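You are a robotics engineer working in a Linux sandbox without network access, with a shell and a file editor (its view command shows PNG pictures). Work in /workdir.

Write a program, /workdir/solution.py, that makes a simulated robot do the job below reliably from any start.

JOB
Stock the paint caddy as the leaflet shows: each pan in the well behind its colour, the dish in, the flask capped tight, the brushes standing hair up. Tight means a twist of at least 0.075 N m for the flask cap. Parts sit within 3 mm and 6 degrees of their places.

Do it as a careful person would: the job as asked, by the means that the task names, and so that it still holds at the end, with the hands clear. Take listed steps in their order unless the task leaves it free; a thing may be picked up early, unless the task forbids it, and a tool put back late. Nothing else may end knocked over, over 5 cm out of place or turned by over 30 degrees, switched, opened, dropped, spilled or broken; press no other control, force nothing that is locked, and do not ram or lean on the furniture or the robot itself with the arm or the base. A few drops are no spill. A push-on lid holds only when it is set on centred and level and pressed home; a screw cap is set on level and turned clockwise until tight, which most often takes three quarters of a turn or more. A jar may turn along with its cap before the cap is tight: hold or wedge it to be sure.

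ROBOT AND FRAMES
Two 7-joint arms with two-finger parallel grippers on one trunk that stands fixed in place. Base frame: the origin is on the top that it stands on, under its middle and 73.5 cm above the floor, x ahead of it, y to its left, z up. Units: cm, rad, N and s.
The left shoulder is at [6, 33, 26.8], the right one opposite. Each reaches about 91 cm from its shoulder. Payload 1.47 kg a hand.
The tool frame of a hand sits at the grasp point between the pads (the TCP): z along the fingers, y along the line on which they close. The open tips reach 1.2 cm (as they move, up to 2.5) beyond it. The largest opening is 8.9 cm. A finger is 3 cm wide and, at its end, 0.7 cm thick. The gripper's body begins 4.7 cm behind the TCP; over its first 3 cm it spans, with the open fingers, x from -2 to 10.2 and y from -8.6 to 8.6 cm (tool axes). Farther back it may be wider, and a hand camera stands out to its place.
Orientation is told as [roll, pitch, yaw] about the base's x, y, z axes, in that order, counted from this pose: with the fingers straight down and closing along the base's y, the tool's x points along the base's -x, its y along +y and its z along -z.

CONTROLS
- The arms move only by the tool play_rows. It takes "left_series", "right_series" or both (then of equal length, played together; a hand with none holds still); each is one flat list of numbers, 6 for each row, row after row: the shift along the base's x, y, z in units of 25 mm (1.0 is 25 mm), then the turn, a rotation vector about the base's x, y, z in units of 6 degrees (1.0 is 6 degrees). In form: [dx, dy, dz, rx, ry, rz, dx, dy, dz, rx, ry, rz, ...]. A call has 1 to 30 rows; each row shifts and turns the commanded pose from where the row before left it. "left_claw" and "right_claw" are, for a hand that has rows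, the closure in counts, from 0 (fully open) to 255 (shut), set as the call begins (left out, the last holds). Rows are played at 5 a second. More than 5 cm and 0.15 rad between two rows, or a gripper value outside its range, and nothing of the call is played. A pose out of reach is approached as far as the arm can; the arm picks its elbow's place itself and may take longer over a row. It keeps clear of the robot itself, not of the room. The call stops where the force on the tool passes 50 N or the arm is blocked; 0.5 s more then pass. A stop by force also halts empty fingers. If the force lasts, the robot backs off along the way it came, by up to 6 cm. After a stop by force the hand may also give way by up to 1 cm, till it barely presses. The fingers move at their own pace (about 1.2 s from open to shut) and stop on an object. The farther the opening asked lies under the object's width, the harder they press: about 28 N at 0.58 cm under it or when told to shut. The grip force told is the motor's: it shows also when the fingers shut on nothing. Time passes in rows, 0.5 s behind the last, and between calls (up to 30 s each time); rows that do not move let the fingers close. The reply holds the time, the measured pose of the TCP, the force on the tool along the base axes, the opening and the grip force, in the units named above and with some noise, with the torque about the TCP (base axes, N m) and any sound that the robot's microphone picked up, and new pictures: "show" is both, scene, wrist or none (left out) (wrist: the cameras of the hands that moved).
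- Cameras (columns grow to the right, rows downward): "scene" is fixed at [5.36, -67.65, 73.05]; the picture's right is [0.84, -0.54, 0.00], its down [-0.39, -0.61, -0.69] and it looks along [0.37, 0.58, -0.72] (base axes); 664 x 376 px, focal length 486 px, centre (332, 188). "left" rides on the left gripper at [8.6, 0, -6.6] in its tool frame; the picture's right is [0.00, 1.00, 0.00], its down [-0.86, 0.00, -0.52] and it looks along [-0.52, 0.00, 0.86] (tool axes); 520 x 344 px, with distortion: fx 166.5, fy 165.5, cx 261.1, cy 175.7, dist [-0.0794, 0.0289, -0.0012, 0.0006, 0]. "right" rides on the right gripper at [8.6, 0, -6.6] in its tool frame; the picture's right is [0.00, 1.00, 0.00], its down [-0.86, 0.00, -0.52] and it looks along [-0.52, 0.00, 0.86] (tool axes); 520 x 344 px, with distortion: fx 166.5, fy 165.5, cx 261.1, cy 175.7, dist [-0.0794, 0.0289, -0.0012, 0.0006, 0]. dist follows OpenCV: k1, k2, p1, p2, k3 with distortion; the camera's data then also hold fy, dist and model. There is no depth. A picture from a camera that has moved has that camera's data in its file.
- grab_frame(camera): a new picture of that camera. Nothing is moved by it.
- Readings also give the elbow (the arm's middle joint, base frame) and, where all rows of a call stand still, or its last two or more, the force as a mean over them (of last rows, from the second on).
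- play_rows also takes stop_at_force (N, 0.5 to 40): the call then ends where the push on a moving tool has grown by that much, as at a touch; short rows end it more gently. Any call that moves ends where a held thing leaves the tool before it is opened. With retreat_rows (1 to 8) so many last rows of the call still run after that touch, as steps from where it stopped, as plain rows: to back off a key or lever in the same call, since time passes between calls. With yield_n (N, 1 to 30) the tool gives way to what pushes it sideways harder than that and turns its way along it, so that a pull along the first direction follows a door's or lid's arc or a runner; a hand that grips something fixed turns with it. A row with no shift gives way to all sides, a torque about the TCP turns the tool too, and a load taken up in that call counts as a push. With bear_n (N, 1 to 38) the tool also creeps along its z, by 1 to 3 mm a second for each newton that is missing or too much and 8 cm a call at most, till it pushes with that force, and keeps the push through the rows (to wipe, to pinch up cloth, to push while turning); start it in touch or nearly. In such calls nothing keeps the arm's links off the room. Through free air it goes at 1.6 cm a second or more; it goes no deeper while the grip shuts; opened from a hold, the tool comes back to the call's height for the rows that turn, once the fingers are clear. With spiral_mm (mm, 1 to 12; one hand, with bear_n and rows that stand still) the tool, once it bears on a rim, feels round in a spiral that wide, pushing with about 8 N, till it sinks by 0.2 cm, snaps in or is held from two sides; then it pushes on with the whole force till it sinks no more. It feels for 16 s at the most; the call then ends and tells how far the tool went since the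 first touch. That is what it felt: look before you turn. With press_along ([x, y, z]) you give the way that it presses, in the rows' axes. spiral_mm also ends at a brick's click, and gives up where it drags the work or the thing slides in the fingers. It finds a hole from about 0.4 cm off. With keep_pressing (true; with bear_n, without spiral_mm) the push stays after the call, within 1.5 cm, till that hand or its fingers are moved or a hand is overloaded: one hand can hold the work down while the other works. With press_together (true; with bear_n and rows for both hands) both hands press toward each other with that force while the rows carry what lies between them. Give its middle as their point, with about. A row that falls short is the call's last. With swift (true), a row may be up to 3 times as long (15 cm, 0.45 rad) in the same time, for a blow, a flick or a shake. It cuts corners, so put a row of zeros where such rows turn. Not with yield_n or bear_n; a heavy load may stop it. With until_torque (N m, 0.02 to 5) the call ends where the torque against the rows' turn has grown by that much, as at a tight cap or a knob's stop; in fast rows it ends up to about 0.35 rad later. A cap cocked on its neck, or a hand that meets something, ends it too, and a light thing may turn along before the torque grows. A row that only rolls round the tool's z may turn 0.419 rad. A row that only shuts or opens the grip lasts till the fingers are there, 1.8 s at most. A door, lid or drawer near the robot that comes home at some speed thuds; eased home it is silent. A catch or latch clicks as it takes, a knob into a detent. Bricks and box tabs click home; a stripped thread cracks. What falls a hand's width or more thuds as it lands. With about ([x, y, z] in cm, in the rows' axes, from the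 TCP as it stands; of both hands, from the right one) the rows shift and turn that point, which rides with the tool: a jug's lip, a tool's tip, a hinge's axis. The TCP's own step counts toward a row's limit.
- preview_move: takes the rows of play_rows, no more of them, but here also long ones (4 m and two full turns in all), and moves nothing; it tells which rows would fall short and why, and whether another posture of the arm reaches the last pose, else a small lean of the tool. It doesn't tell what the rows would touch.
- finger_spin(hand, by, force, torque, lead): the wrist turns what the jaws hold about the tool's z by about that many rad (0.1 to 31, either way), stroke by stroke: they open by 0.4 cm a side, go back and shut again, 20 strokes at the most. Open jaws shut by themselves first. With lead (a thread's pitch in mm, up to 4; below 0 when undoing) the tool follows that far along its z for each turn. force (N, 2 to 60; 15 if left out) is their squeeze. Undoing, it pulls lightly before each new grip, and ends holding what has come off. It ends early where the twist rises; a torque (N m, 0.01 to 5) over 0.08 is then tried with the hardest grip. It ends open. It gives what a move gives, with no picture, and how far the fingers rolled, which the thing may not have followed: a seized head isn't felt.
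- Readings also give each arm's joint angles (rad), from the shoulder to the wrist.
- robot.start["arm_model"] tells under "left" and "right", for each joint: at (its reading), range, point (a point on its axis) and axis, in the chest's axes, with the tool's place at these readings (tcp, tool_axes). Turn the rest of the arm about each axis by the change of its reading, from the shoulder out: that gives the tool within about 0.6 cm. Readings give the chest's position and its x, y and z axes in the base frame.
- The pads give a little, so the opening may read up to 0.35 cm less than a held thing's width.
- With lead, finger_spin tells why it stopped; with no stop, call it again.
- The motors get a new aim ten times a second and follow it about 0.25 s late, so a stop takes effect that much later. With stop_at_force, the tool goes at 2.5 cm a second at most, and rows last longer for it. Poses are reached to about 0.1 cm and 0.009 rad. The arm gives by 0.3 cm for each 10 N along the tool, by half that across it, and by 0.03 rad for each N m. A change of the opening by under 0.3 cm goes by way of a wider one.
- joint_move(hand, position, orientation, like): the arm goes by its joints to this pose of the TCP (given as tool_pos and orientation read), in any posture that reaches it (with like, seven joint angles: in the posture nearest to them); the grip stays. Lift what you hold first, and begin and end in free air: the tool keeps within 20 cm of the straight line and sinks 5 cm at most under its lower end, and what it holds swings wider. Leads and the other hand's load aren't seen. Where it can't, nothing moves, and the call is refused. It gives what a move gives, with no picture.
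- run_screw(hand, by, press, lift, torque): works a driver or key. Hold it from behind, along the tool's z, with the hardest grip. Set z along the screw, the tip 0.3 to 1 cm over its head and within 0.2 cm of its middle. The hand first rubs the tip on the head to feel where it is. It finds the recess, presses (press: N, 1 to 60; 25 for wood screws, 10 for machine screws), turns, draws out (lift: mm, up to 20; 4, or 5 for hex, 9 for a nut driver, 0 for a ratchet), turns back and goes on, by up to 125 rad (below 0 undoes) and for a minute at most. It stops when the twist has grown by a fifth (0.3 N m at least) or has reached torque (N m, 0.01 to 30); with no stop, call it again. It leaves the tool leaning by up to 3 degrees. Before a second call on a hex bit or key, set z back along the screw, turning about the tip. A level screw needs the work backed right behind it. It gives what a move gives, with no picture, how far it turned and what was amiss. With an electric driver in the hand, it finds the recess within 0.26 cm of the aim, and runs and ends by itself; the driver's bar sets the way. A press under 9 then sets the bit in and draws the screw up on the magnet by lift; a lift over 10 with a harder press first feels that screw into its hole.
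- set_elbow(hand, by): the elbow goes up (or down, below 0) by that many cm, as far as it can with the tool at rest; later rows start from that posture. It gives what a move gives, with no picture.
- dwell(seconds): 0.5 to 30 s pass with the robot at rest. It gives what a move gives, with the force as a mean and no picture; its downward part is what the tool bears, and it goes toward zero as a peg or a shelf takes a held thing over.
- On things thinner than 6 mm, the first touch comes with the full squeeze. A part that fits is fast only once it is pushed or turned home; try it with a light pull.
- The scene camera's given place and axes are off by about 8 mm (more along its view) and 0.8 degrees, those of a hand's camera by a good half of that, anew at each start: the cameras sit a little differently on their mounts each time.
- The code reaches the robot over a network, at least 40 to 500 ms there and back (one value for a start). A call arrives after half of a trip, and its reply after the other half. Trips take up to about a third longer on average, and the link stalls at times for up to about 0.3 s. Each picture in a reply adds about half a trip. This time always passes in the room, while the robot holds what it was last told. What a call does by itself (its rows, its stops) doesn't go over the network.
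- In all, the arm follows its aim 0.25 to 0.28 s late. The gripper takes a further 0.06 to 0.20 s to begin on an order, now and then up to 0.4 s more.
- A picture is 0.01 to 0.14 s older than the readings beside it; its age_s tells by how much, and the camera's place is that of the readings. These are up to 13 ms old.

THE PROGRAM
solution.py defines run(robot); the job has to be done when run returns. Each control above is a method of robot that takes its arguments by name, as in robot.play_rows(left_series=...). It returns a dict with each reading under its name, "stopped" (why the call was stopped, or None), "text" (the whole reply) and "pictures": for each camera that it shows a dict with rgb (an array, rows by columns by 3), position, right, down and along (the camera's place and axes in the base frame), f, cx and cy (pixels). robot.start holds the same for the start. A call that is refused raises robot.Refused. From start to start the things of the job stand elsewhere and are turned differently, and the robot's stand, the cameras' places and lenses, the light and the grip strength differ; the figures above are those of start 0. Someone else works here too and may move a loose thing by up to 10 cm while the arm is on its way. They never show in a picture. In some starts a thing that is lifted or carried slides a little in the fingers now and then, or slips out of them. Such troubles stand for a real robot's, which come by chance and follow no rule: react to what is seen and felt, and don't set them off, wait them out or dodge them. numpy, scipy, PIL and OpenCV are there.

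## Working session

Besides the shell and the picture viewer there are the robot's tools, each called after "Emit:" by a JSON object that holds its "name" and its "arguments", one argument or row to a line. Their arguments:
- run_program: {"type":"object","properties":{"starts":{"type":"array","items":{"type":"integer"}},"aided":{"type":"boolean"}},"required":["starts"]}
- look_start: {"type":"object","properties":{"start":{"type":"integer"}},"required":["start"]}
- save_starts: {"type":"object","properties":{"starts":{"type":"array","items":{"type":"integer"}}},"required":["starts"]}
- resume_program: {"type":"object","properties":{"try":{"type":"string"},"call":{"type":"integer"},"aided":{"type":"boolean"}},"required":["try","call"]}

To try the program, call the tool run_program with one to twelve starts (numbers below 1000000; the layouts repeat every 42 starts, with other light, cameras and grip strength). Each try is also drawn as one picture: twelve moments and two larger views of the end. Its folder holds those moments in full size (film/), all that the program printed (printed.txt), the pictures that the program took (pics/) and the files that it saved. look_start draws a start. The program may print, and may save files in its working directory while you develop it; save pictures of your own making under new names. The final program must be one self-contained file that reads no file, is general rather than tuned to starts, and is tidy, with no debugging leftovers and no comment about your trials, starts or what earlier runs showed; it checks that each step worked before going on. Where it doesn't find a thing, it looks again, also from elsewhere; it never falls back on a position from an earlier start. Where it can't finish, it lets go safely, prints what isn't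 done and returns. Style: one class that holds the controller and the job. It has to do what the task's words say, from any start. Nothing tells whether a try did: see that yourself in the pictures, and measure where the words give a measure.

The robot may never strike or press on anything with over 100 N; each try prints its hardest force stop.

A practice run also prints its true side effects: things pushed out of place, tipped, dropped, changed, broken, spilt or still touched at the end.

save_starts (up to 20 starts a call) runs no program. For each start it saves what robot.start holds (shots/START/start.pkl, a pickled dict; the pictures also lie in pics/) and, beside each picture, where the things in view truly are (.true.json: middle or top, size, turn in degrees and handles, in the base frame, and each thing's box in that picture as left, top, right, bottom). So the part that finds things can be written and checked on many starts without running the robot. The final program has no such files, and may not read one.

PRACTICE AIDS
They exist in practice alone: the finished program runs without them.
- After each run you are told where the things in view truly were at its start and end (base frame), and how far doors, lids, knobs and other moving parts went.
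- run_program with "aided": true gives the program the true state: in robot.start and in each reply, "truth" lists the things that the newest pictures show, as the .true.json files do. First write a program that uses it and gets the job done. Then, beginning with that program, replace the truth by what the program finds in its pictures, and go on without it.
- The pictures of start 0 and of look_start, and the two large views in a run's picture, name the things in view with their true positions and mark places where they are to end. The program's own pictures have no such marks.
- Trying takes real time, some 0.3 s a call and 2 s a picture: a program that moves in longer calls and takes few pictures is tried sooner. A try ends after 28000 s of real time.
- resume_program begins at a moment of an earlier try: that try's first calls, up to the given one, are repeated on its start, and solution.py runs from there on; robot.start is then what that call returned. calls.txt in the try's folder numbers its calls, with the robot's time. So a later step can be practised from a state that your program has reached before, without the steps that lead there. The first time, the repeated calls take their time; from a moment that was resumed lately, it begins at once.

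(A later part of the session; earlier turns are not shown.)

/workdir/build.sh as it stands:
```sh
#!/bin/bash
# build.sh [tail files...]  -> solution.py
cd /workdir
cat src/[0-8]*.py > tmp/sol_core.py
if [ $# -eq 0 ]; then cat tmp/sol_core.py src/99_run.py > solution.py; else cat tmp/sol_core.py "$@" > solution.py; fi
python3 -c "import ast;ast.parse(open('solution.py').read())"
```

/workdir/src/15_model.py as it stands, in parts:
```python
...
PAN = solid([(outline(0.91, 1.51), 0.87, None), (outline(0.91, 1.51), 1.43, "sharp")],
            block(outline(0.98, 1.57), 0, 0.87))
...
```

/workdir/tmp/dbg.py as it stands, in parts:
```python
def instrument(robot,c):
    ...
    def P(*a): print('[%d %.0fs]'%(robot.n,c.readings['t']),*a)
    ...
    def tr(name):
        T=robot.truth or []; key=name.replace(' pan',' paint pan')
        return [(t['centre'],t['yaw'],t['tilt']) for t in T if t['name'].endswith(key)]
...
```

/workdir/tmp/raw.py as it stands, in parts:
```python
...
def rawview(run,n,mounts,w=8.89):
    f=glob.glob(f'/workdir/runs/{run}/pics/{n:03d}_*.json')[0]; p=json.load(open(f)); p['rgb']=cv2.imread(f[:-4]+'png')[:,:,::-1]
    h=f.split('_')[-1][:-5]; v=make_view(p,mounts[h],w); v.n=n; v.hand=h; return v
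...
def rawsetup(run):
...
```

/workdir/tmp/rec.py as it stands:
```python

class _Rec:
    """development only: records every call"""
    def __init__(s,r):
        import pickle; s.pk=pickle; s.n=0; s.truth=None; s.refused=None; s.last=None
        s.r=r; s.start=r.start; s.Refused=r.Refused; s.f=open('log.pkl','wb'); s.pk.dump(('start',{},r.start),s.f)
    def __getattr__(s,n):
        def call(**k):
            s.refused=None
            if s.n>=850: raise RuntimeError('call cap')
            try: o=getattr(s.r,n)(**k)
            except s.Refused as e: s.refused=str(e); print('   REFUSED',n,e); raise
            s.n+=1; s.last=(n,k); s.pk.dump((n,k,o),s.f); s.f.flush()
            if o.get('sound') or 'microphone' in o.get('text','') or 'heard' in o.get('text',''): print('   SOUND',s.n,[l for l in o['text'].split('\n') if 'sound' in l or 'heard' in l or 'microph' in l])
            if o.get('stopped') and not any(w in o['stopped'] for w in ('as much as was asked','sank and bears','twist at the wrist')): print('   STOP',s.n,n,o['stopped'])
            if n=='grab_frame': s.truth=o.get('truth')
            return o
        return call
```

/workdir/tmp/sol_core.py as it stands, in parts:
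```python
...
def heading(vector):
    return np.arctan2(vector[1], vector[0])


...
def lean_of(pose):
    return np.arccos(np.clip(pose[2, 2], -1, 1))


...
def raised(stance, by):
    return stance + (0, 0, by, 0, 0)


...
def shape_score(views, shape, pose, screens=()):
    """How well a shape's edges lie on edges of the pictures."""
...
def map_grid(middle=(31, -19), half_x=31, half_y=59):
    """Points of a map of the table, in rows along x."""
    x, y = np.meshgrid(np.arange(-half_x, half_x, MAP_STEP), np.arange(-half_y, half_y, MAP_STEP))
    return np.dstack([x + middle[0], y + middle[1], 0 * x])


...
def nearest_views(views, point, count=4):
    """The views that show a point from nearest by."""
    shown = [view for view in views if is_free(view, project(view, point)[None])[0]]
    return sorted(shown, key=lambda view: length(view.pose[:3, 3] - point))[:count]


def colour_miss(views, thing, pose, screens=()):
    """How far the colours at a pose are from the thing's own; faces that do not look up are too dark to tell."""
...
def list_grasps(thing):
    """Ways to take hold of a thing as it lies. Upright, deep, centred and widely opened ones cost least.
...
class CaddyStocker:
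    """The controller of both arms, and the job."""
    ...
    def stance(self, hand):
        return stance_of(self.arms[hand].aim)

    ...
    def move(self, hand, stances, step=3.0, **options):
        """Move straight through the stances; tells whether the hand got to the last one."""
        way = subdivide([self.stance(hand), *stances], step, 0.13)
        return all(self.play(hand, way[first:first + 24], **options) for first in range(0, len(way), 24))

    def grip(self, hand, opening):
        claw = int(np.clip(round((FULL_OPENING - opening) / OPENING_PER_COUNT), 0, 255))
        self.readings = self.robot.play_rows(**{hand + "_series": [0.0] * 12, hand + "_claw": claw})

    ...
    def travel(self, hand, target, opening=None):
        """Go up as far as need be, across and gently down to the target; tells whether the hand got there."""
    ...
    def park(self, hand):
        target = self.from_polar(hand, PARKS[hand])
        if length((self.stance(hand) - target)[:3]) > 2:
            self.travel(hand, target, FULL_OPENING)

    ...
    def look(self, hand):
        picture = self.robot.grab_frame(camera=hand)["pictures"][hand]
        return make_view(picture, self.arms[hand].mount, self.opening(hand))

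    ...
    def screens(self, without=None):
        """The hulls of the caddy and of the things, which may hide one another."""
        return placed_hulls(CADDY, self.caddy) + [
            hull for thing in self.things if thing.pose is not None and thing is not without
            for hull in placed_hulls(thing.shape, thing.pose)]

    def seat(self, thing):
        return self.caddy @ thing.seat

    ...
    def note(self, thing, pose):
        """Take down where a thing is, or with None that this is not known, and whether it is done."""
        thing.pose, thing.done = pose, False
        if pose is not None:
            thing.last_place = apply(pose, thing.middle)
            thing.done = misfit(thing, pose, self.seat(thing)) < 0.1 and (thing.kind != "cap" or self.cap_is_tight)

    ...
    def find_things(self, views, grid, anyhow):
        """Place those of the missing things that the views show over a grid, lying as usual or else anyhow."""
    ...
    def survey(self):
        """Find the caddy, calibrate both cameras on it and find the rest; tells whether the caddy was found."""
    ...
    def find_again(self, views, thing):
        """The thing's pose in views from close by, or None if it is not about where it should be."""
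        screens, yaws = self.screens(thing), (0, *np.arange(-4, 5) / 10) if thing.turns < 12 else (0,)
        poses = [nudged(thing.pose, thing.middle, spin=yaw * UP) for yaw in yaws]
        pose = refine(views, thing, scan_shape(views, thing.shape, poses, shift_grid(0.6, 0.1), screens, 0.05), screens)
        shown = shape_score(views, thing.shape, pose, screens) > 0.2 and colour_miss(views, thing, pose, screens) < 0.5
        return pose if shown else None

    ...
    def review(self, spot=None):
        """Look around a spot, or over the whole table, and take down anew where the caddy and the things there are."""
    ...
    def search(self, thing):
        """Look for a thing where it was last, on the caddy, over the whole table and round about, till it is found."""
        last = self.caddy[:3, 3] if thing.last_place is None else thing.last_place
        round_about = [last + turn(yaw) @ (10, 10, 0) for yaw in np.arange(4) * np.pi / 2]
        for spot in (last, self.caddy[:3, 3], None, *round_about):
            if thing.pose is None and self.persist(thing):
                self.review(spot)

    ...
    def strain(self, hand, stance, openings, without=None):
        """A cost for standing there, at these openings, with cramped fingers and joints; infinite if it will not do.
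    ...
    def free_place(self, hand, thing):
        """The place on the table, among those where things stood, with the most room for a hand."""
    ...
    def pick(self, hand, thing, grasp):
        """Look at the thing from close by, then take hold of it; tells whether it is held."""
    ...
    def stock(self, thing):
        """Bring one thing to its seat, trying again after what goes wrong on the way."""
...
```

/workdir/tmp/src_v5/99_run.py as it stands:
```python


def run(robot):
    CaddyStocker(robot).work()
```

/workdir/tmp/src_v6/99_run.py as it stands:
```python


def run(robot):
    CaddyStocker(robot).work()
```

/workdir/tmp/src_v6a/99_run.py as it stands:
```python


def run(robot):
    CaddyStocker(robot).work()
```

```bash
cd /workdir; ls -t tmp/*.py | head -70 | tr '\n' ' '; echo; grep -l "def run(robot)" tmp/*.py; grep -c "tilt', " runs/*/printed.txt | wc -l; grep -hE "REVIEW" runs/*/printed.txt | grep -E "'tilt', [1-9][0-9]" | sed 's/array(//g' | cut -c1-220 | head -30
cat > tmp/e2.py <<'EOF'
from raw import *
import time
run='024_start175'; c,m,N=rawsetup(run); T={t.name:t for t in c.things}
for n in ('blue pan','purple pan'): c.note(T[n],c.seat(T[n]))
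t=T['pink pan']; c.note(t,None); sc_=c.screens()
v1=rawview(run,203,m,3.4)
for ns,spot in (((207,210,214,217),(44.6,-18.9,0)),((221,224,227,230),(44.6,-18.9,0)),((169,172,176,179),c.caddy[:3,3]),((155,158,161,165),c.caddy[:3,3]),((240,243,246,249),c.caddy[:3,3])):
  for extra in ([],['red pan','black pan','green pan']):
    keep={n:T[n].pose for n in extra}
    for n in ['pink pan']+extra: c.note(T[n],None)
    vs=[rawview(run,n,m) for n in ns]; t0=time.time()
    c.find_things(vs,map_grid(spot,17,17),True)
    print(ns,'%.1fs'%(time.time()-t0),[(n,T[n].pose is not None and (T[n].last_place,round(np.degrees(lean_of(T[n].pose))))) for n in ['pink pan']+extra])
    if t.pose is not None:
        near=nearest_views(vs,t.last_place); print('  ',shape_score(near,PAN,t.pose,sc_),colour_miss(near,t,t.pose,sc_),'203:',c.find_again([v1],t) is not None,colour_miss([v1],t,t.pose,sc_))
    for n in extra: c.note(T[n],keep[n])
EOF
cd tmp; python3 e2.py
```

```text
tmp/sol_core.py tmp/e1.py tmp/raw.py tmp/pics.py tmp/solution_run024.py tmp/b3.py tmp/b2.py tmp/b1.py tmp/p3.py tmp/pole4.py tmp/pole2.py tmp/pole3.py tmp/x_pole.py tmp/pole.py tmp/main.py tmp/mem.py tmp/s12.py tmp/s11.py tmp/t3.py tmp/u1.py tmp/s10.py tmp/s9.py tmp/d2.py tmp/d1.py tmp/t2.py tmp/t1.py tmp/fin.py tmp/s8.py tmp/dbg.py tmp/rec.py tmp/s7.py tmp/s4.py tmp/s6.py tmp/s5.py tmp/s3.py tmp/s2.py tmp/s1.py tmp/r2.py tmp/r6.py tmp/r5.py tmp/r4.py tmp/r3.py tmp/r1.py tmp/off.py tmp/q24.py tmp/q23.py tmp/q22.py tmp/q21.py tmp/q20.py tmp/q19.py tmp/q18.py tmp/q17.py tmp/q16.py tmp/q15.py tmp/x_prev.py tmp/q14.py tmp/p1.py tmp/q13.py tmp/p2.py tmp/q12.py tmp/q11.py tmp/q8.py tmp/v.py tmp/sol_core_v2.py tmp/q10.py tmp/q9.py tmp/q7.py tmp/q6.py tmp/q5.py tmp/q4.py 
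tmp/main.py
tmp/solution_run024.py
tmp/x_cap.py
tmp/x_pole.py
tmp/x_prev.py
82
[1542 3418s] REVIEW [ 27.28 -14.23   3.51] changed [('black pan', ([ 21.11, -16.31,   2.18]), (80.5, 'tilt', 14.2)), np.False_, [([21.4, -16.1, 2.9], -99.0, 0)]), ('teal pan', ([23.79, -2.45,  3.51]), (83.3, 'tilt', 0.0)
[2987 6772s] REVIEW [25.67 -4.32  0.  ] changed [('green pan', ([43.37, -4.61,  0.42]), (35.2, 'tilt', 21.5)), np.False_, [([43.1, -4.7, 0.7], -145.0, 0)])] missing [] dt 35.7
[786 1616s] REVIEW [ 23.23 -13.67   0.  ] changed [('red pan', None, False, [([25.9, -8.4, 2.9], 79.0, 0)]), ('grey pan', ([ 19.07, -12.94,   2.57]), (77.9, 'tilt', 12.4)), np.False_, [([19.3, -12.8, 2.9], 79.0, 0)])] mi
(207, 210, 214, 217) 12.4s [('pink pan', (array([ 44.617, -18.877,   1.56 ]), 90))]
   0.3371548146723904 0.04547443108652688 203: True 0.034305478005939576
(207, 210, 214, 217) 23.6s [('pink pan', (array([ 44.617, -18.877,   1.56 ]), 90)), ('red pan', (array([48.414, -9.53 ,  0.715]), 0)), ('black pan', (array([ 33.983, -21.322,   0.715]), 0)), ('green pan', (array([ 44.435, -26.028,   0.715]), 0))]
   0.3371548146723904 0.04547443108652688 203: True 0.034305478005939576
(221, 224, 227, 230) 13.8s [('pink pan', (array([ 44.671, -18.898,   1.58 ]), 90))]
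   0.3556022744809934 0.07202334368786596 203: True 0.035105177407685276
(221, 224, 227, 230) 23.4s [('pink pan', (array([ 44.671, -18.898,   1.58 ]), 90)), ('red pan', (array([48.371, -9.371,  0.715]), 0)), ('black pan', (array([ 34.19 , -21.806,   0.346]), 29)), ('green pan', (array([ 44.06 , -25.366,   0.715]), 0))]
   0.3556022744809934 0.07202334368786596 203: True 0.035105177407685276
(169, 172, 176, 179) 24.3s [('pink pan', (array([31.762,  7.432,  3.491]), 168))]
   0.5394714952821139 0.07763196090957128 203: False 0.20706114249500576
(169, 172, 176, 179) 37.5s [('pink pan', (array([31.762,  7.432,  3.491]), 168)), ('red pan', False), ('black pan', False), ('green pan', False)]
   0.5394714952821139 0.07763196090957128 203: False 0.20706114249500576
(155, 158, 161, 165) 15.6s [('pink pan', (array([31.685,  7.233,  3.515]), 180))]
   0.42549392061193975 0.14224001687680707 203: False 0.20706114249500576
(155, 158, 161, 165) 25.9s [('pink pan', (array([31.685,  7.233,  3.515]), 180)), ('red pan', False), ('black pan', False), ('green pan', False)]
   0.42549392061193975 0.14224001687680707 203: False 0.20706114249500576
(240, 243, 246, 249) 21.3s [('pink pan', False)]
(240, 243, 246, 249) 35.4s [('pink pan', False), ('red pan', False), ('black pan', False), ('green pan', False)]
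```

```bash
cd /workdir; cat > tmp/x_tip.py <<'EOF'


def run(robot):
    "practice harness: tip some things over, forget them, and let the job code recover them"
    import traceback
    robot=_Rec(robot); c=CaddyStocker(robot); P,tr,*_=instrument(robot,c)
    try:
        c.survey(); rng=np.random.default_rng(int(abs(c.caddy[0,3])*1000))
        chosen=[c.things[i] for i in rng.choice(12,4,replace=False)]
        for k,t in enumerate(chosen):
            if t.pose is None: continue
            c.strains={}; c.failed_stances=[]
            want=(3.2,2.0)[k%2]
            ways=sorted((g for g in list_grasps(t) if g.width==want and g.exact and g.stance[3]<=0.01),key=lambda g:g.cost+6*g.stance[3])
            g=next((g for g in ways if np.isfinite(c.strain('right',g.stance,(g.opening,)))),None)
            if g is None or not c.pick('right',t,g): P('no tip',t.name); continue
            place=c.free_place('right',t)
            for yaw in np.arange(0.2,6.2,.4):
                bearing=heading(place-c.arms['right'].base)
                s=np.r_[place,4.2+(k>1)*rng.uniform(0,2),min(g.stance[3]+np.pi/2+(k>1)*rng.uniform(-.2,.5),1.45),bearing+yaw]
                if np.isfinite(c.strain('right',s,(2.0,4.5),t)) and c.travel('right',s): break
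            c.arms['right'].load=None; c.grip('right',4.6); c.grip('right',4.6)
            c.move('right',[raised(c.stance('right'),7)]); c.look('right')
            P('TIPPED',t.name,want,s,tr(t.name))
            t.last_place=np.r_[place,0]; c.search(t); P('SEEN',t.name,t.last_place,tr(t.name))
        for t in chosen: c.stock(t); P('STOCKED',t.name,t.done,t.patience,tr(t.name))
        c.review(c.caddy[:3,3]); c.park('right'); c.park('left')
    except Exception: traceback.print_exc(); P('CRASH')
    print(('.'*99+'\n')*25); P('END', 'done',[(t.name,t.done) for t in chosen])
EOF
./build.sh tmp/rec.py tmp/dbg.py tmp/x_tip.py
```

```text
(no output)
```

Emit:
{"name": "run_program", "arguments": {
  "starts": [0,1,2,5,7,12],
  "aided": true
}}

```text
start 0: the program ran to its end; ended at 1241 s after 485 calls; force stops 0; side effects: none; picture: runs/025_start0/film.png
truly, at the start (base frame, cm): paint caddy middle [25.7, -3.6, 1.4], turned 103.0 degrees; yellow paint pan middle [34.2, -27.6, 0.7], turned -88.0 degrees; orange paint pan middle [15.5, -26.5, 0.7], turned -84.0 degrees; red paint pan middle [45.5, -18.6, 0.7], turned -44.0 degrees; pink paint pan middle [27.5, -26.5, 0.7], turned -88.0 degrees; purple paint pan middle [44.9, -32.6, 0.7], turned -108.0 degrees; blue paint pan middle [18.3, -21.5, 0.7], turned -84.0 degrees; teal paint pan middle [16.4, -32.7, 0.7], turned -83.0 degrees; green paint pan middle [40.9, -18.9, 0.7], turned -3.0 degrees; beige paint pan middle [28.2, -22.2, 0.7], turned -97.0 degrees; brown paint pan middle [37.1, -31.7, 0.7], turned -97.0 degrees; grey paint pan middle [11.2, -20.4, 0.7], turned -116.0 degrees; black paint pan middle [39.3, -24.4, 0.7], turned -95.0 degrees; mixing dish middle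 [42.3, -10.1, 0.9], turned -101.0 degrees; square water flask middle [46.0, -2.1, 3.1], turned -116.0 degrees; thin red brush middle [37.6, 19.9, 1.7], turned -92.0 degrees
truly, at the end (base frame, cm): paint caddy middle [25.6, -3.7, 1.4], turned 103.0 degrees; yellow paint pan middle [34.2, -27.6, 0.7], turned -88.0 degrees; orange paint pan middle [34.1, -20.5, 1.6], turned 120.0 degrees; pink paint pan middle [27.5, -26.5, 0.7], turned -88.0 degrees; purple paint pan middle [44.9, -32.6, 0.7], turned -108.0 degrees; blue paint pan middle [18.3, -21.5, 0.7], turned -84.0 degrees; teal paint pan middle [32.0, -13.7, 2.9], turned -78.0 degrees; green paint pan middle [40.9, -18.9, 0.7], turned -3.0 degrees; beige paint pan middle [30.8, -8.2, 2.9], turned 103.0 degrees; brown paint pan middle [37.1, -31.7, 0.7], turned -97.0 degrees; grey paint pan middle [11.2, -20.4, 0.7], turned -116.0 degrees; black paint pan middle [39.3, -24.4, 0.7], turned -95.0 degrees; mixing dish middle [42.3, -10.1, 0.9], turned -101.0 degrees; square water flask middle [46.0, -2.1, 3.1], turned -116.0 degrees; thin red brush middle [37.6, 19.9, 1.7], turned -92.0 degrees; medium blue brush middle [37.5, 16.3, 1.8], turned -92.0 degrees
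.........................................................................................
...................................................................................................
...................................................................................................
...................................................................................................
...................................................................................................
...................................................................................................
...................................................................................................
...................................................................................................
...................................................................................................
...................................................................................................
...................................................................................................
...................................................................................................
...................................................................................................
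...................................................................................................
...................................................................................................
...................................................................................................
...................................................................................................
...................................................................................................
...................................................................................................
...................................................................................................
...................................................................................................
...................................................................................................
...................................................................................................
...................................................................................................

[483 1241s] END done [('red pan', True), ('teal pan', True), ('orange pan', np.False_), ('beige pan', True)]

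start 1: the program ran to its end; ended at 708 s after 324 calls; force stops 0; side effects: none; picture: runs/025_start1/film.png
truly, at the start (base frame, cm): paint caddy middle [27.2, -2.4, 1.4], turned 95.0 degrees; yellow paint pan middle [34.5, -27.3, 0.7], turned -124.0 degrees; orange paint pan middle [11.5, -25.8, 0.7], turned -73.0 degrees; red paint pan middle [41.9, -21.5, 0.7], turned -92.0 degrees; pink paint pan middle [26.8, -27.5, 0.7], turned -96.0 degrees; purple paint pan middle [49.0, -23.1, 0.7], turned -123.0 degrees; blue paint pan middle [22.5, -22.2, 0.7], turned -88.0 degrees; teal paint pan middle [25.8, -34.5, 0.7], turned -101.0 degrees; green paint pan middle [41.2, -30.6, 0.7], turned -123.0 degrees; beige paint pan middle [27.6, -19.5, 0.7], turned -82.0 degrees; brown paint pan middle [31.1, -34.2, 0.7], turned -83.0 degrees; grey paint pan middle [16.1, -21.2, 0.7], turned -63.0 degrees; black paint pan middle [36.7, -22.5, 0.7], turned -95.0 degrees; mixing dish middle [42.2, -12.6, 0.9], turned -98.0 degrees; square water flask middle [41.0, -3.9, 3.1], turned -83.0 degrees; thin red brush middle [25.1, 19.6, 1.7], turned -94.0 degrees
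truly, at the end (base frame, cm): paint caddy middle [27.2, -2.4, 1.4], turned 95.0 degrees; yellow paint pan middle [34.2, -28.0, 0.7], turned -107.0 degrees; orange paint pan middle [11.5, -25.8, 0.7], turned -73.0 degrees; red paint pan middle [41.9, -21.5, 0.7], turned -92.0 degrees; pink paint pan middle [25.9, -5.3, 2.9], turned -85.0 degrees; purple paint pan middle [25.6, -2.5, 2.9], turned 95.0 degrees; blue paint pan middle [25.4, 0.3, 2.9], turned -85.0 degrees; teal paint pan middle [25.8, -34.5, 0.7], turned -101.0 degrees; green paint pan middle [41.2, -30.6, 0.7], turned -123.0 degrees; beige paint pan middle [27.6, -19.5, 0.7], turned -82.0 degrees; brown paint pan middle [31.1, -34.2, 0.7], turned -83.0 degrees; grey paint pan middle [39.7, -1.1, 1.0], turned 51.0 degrees; black paint pan middle [36.7, -22.5, 0.7], turned -95.0 degrees; mixing dish middle [42.2, -12.6, 0.9], turned -98.0 degrees; square water flask middle [41.0, -4.1, 3.1], turned -81.0 degrees; thin red brush middle [25.1, 19.6, 1.7], turned -94.0 degrees
..........................................................................................
...................................................................................................
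...................................................................................................
...................................................................................................
...................................................................................................
...................................................................................................
...................................................................................................
...................................................................................................
...................................................................................................
...................................................................................................
...................................................................................................
...................................................................................................
...................................................................................................
...................................................................................................
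...................................................................................................
...................................................................................................
...................................................................................................
...................................................................................................
...................................................................................................
...................................................................................................
...................................................................................................
...................................................................................................
...................................................................................................
...................................................................................................

[323 708s] END done [('pink pan', True), ('purple pan', True), ('grey pan', np.False_), ('blue pan', True)]

start 2: the program ran to its end; ended at 723 s after 316 calls; force stops 0; side effects: none; picture: runs/025_start2/film.png
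truly, at the start (base frame, cm): paint caddy middle [24.8, -3.4, 1.4], turned -97.0 degrees; yellow paint pan middle [34.9, -28.5, 0.7], turned -80.0 degrees; orange paint pan middle [22.5, -31.4, 0.7], turned -101.0 degrees; red paint pan middle [45.8, -19.9, 0.7], turned -99.0 degrees; pink paint pan middle [29.4, -27.1, 0.7], turned -95.0 degrees; purple paint pan middle [52.1, -25.9, 0.7], turned -90.0 degrees; blue paint pan middle [11.6, -16.3, 0.7], turned -87.0 degrees; teal paint pan middle [28.1, -33.8, 0.7], turned -41.0 degrees; green paint pan middle [40.5, -27.1, 0.7], turned -76.0 degrees; beige paint pan middle [17.8, -21.1, 0.7], turned -80.0 degrees; brown paint pan middle [40.2, -32.2, 0.7], turned -61.0 degrees; grey paint pan middle [30.1, -21.4, 0.7], turned -106.0 degrees; black paint pan middle [38.8, -22.4, 0.7], turned 113.0 degrees; mixing dish middle [42.9, -13.2, 0.9], turned -114.0 degrees; square water flask middle [43.8, -5.4, 3.1], turned -113.0 degrees; thin red brush middle [35.3, 20.4, 1.7], turned -90.0 degrees
truly, at the end (base frame, cm): paint caddy middle [24.8, -3.4, 1.4], turned -97.0 degrees; yellow paint pan middle [27.7, 7.5, 2.9], turned -97.0 degrees; orange paint pan middle [22.5, -31.4, 0.7], turned -101.0 degrees; red paint pan middle [45.8, -19.9, 0.7], turned -99.0 degrees; pink paint pan middle [35.8, -21.1, 1.0], turned -131.0 degrees; purple paint pan middle [26.5, -3.5, 2.9], turned -97.0 degrees; blue paint pan middle [11.6, -16.3, 0.7], turned -87.0 degrees; teal paint pan middle [28.1, -33.8, 0.7], turned -41.0 degrees; green paint pan middle [40.5, -27.1, 0.7], turned -76.0 degrees; beige paint pan middle [17.8, -21.1, 0.7], turned -80.0 degrees; brown paint pan middle [21.2, -0.2, 2.9], turned -97.0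 degrees; grey paint pan middle [30.1, -21.4, 0.7], turned -106.0 degrees; black paint pan middle [38.9, -22.5, 0.7], turned 116.0 degrees; mixing dish middle [42.9, -13.2, 0.9], turned -114.0 degrees; square water flask middle [43.8, -5.4, 3.1], turned -113.0 degrees; thin red brush middle [35.3, 20.4, 1.7], turned -90.0 degrees
.......................................................................................
...................................................................................................
...................................................................................................
...................................................................................................
...................................................................................................
...................................................................................................
...................................................................................................
...................................................................................................
...................................................................................................
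...................................................................................................
...................................................................................................
...................................................................................................
...................................................................................................
...................................................................................................
...................................................................................................
...................................................................................................
...................................................................................................
...................................................................................................
...................................................................................................
...................................................................................................
...................................................................................................
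...................................................................................................
...................................................................................................
...................................................................................................

[316 723s] END done [('pink pan', np.False_), ('purple pan', True), ('yellow pan', True), ('brown pan', True)]

start 5: the program ran to its end; ended at 866 s after 341 calls; force stops 0; side effects: none; picture: runs/025_start5/film.png
truly, at the start (base frame, cm): paint caddy middle [23.3, -33.5, 1.4], turned -85.0 degrees; yellow paint pan middle [34.0, -57.0, 0.7], turned -68.0 degrees; orange paint pan middle [10.5, -56.5, 0.7], turned -27.0 degrees; red paint pan middle [42.3, -52.4, 0.7], turned -76.0 degrees; pink paint pan middle [16.7, -50.7, 0.7], turned -98.0 degrees; purple paint pan middle [44.5, -60.5, 0.7], turned -69.0 degrees; blue paint pan middle [8.7, -43.8, 0.7], turned 4.0 degrees; teal paint pan middle [15.5, -58.8, 0.7], turned -55.0 degrees; green paint pan middle [39.2, -57.6, 0.7], turned -145.0 degrees; beige paint pan middle [27.0, -56.3, 0.7], turned -88.0 degrees; brown paint pan middle [39.1, -64.5, 0.7], turned -111.0 degrees; grey paint pan middle [10.2, -50.6, 0.7], turned -58.0 degrees; black paint pan middle [36.4, -51.6, 0.7], turned -77.0 degrees; mixing dish middle [41.1, -44.2, 0.9], turned -61.0 degrees; square water flask middle [36.3, -31.2, 3.1], turned -155.0 degrees; thin red brush middle [34.1, -11.2, 1.7], turned -88.0 degrees
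truly, at the end (base frame, cm): paint caddy middle [23.8, -33.4, 1.4], turned -85.0 degrees; yellow paint pan middle [34.0, -57.0, 0.7], turned -68.0 degrees; orange paint pan middle [24.6, -25.0, 2.9], turned 95.0 degrees; red paint pan middle [42.3, -52.4, 0.7], turned -76.0 degrees; pink paint pan middle [16.7, -50.7, 0.7], turned -98.0 degrees; purple paint pan middle [25.3, -33.3, 2.9], turned -85.0 degrees; blue paint pan middle [8.7, -43.8, 0.7], turned 4.0 degrees; teal paint pan middle [15.5, -58.8, 0.7], turned -55.0 degrees; green paint pan middle [39.2, -57.6, 0.7], turned -145.0 degrees; beige paint pan middle [19.3, -28.2, 2.9], turned -85.0 degrees; brown paint pan middle [39.1, -64.5, 0.7], turned -111.0 degrees; grey paint pan middle [19.8, -33.8, 2.9], turned 95.0 degrees; black paint pan middle [36.4, -51.6, 0.7], turned -77.0 degrees; mixing dish middle [41.1, -44.2, 0.9], turned -61.0 degrees; square water flask middle [36.3, -31.2, 3.1], turned -155.0 degrees; thin red brush middle [34.1, -11.2, 1.7], turned -88.0 degrees
............................................................................................
...................................................................................................
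...................................................................................................
...................................................................................................
...................................................................................................
...................................................................................................
...................................................................................................
...................................................................................................
...................................................................................................
...................................................................................................
...................................................................................................
...................................................................................................
...................................................................................................
...................................................................................................
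...................................................................................................
...................................................................................................
...................................................................................................
...................................................................................................
...................................................................................................
...................................................................................................
...................................................................................................
...................................................................................................
...................................................................................................
...................................................................................................

[340 866s] END done [('purple pan', True), ('orange pan', True), ('beige pan', True), ('grey pan', True)]

start 7: the program ran to its end; ended at 1227 s after 462 calls; force stops 0; side effects: none; picture: runs/025_start7/film.png
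truly, at the start (base frame, cm): paint caddy middle [25.0, -3.2, 1.4], turned -92.0 degrees; yellow paint pan middle [35.3, -27.6, 0.7], turned -85.0 degrees; orange paint pan middle [21.2, -33.1, 0.7], turned -16.0 degrees; red paint pan middle [48.4, -9.5, 0.7], turned -112.0 degrees; pink paint pan middle [39.4, -20.2, 0.7], turned 144.0 degrees; purple paint pan middle [29.0, -28.2, 0.7], turned -63.0 degrees; blue paint pan middle [9.6, -13.7, 0.7], turned -50.0 degrees; teal paint pan middle [16.1, -24.4, 0.7], turned -87.0 degrees; green paint pan middle [44.4, -26.0, 0.7], turned -101.0 degrees; beige paint pan middle [28.8, -21.1, 0.7], turned -74.0 degrees; brown paint pan middle [39.1, -33.0, 0.7], turned -120.0 degrees; grey paint pan middle [23.0, -23.6, 0.7], turned -104.0 degrees; black paint pan middle [33.9, -21.3, 0.7], turned -89.0 degrees; mixing dish middle [38.3, -11.9, 0.9], turned 28.0 degrees; square water flask middle [40.1, -3.1, 3.1], turned -99.0 degrees; thin red brush middle [41.2, 19.1, 1.7], turned -80.0 degrees
truly, at the end (base frame, cm): paint caddy middle [25.0, -3.2, 1.4], turned -92.0 degrees; yellow paint pan middle [27.0, 7.9, 2.9], turned 88.0 degrees; orange paint pan middle [21.2, -33.1, 0.7], turned -16.0 degrees; red paint pan middle [48.4, -9.5, 0.7], turned -112.0 degrees; pink paint pan middle [26.7, -0.4, 2.9], turned 88.0 degrees; purple paint pan middle [29.0, -28.2, 0.7], turned -63.0 degrees; blue paint pan middle [40.3, -29.9, 1.0], turned 31.0 degrees; teal paint pan middle [21.4, 8.2, 2.9], turned -93.0 degrees; green paint pan middle [44.3, -26.1, 0.7], turned -102.0 degrees; beige paint pan middle [28.8, -21.1, 0.7], turned -74.0 degrees; brown paint pan middle [39.1, -33.0, 0.7], turned -120.0 degrees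; grey paint pan middle [23.0, -23.6, 0.7], turned -104.0 degrees; black paint pan middle [33.9, -21.3, 0.7], turned -89.0 degrees; mixing dish middle [38.3, -11.9, 0.9], turned 28.0 degrees; square water flask middle [40.1, -3.1, 3.1], turned -99.0 degrees; thin red brush middle [41.2, 19.1, 1.7], turned -80.0 degrees
.........................................................................................
...................................................................................................
...................................................................................................
...................................................................................................
...................................................................................................
...................................................................................................
...................................................................................................
...................................................................................................
...................................................................................................
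...................................................................................................
...................................................................................................
...................................................................................................
...................................................................................................
...................................................................................................
...................................................................................................
...................................................................................................
...................................................................................................
...................................................................................................
...................................................................................................
...................................................................................................
...................................................................................................
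...................................................................................................
...................................................................................................
...................................................................................................

[459 1227s] END done [('blue pan', np.False_), ('teal pan', True), ('yellow pan', True), ('pink pan', True)]

start 12: the program ran to its end; ended at 729 s after 354 calls; force stops 0; side effects: none; picture: runs/025_start12/film.png
truly, at the start (base frame, cm): paint caddy middle [23.2, -24.8, 1.4], turned -79.0 degrees; yellow paint pan middle [34.4, -46.1, 0.7], turned -99.0 degrees; orange paint pan middle [9.5, -46.7, 0.7], turned -109.0 degrees; red paint pan middle [45.6, -40.5, 0.7], turned -82.0 degrees; pink paint pan middle [21.0, -51.6, 0.7], turned -92.0 degrees; purple paint pan middle [53.2, -41.9, 0.7], turned -59.0 degrees; blue paint pan middle [21.7, -42.2, 0.7], turned -87.0 degrees; teal paint pan middle [16.8, -45.9, 0.7], turned -2.0 degrees; green paint pan middle [48.8, -47.5, 0.7], turned -73.0 degrees; beige paint pan middle [27.1, -46.8, 0.7], turned -95.0 degrees; brown paint pan middle [46.0, -52.6, 0.7], turned -90.0 degrees; grey paint pan middle [9.4, -41.1, 0.7], turned -100.0 degrees; black paint pan middle [37.8, -39.3, 0.7], turned -87.0 degrees; mixing dish middle [40.3, -32.9, 0.9], turned -110.0 degrees; square water flask middle [42.3, -24.4, 3.1], turned -75.0 degrees; thin red brush middle [36.2, -2.4, 1.7], turned -102.0 degrees
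truly, at the end (base frame, cm): paint caddy middle [23.2, -24.8, 1.4], turned -79.0 degrees; yellow paint pan middle [34.4, -46.1, 0.7], turned -99.0 degrees; orange paint pan middle [23.1, -16.3, 2.9], turned -79.0 degrees; red paint pan middle [45.6, -40.5, 0.7], turned -82.0 degrees; pink paint pan middle [24.2, -21.8, 2.9], turned -79.0 degrees; purple paint pan middle [53.2, -41.9, 0.7], turned -59.0 degrees; blue paint pan middle [21.7, -42.2, 0.7], turned -87.0 degrees; teal paint pan middle [16.8, -45.9, 0.7], turned -2.0 degrees; green paint pan middle [17.7, -17.4, 2.9], turned -79.0 degrees; beige paint pan middle [18.2, -20.1, 2.9], turned 100.0 degrees; brown paint pan middle [46.0, -52.6, 0.7], turned -90.0 degrees; grey paint pan middle [9.4, -41.1, 0.7], turned -100.0 degrees; black paint pan middle [37.8, -39.3, 0.7], turned -87.0 degrees; mixing dish middle [40.3, -32.9, 0.9], turned -110.0 degrees; square water flask middle [42.3, -24.4, 3.1], turned -75.0 degrees; thin red brush middle [36.2, -2.4, 1.7], turned -102.0 degrees
.............................................................................................
...................................................................................................
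...................................................................................................
...................................................................................................
...................................................................................................
...................................................................................................
...................................................................................................
...................................................................................................
...................................................................................................
...................................................................................................
...................................................................................................
...................................................................................................
...................................................................................................
...................................................................................................
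...................................................................................................
...................................................................................................
...................................................................................................
...................................................................................................
...................................................................................................
...................................................................................................
...................................................................................................
...................................................................................................
...................................................................................................
...................................................................................................

[354 729s] END done [('green pan', True), ('pink pan', True), ('beige pan', True), ('orange pan', True)]
```

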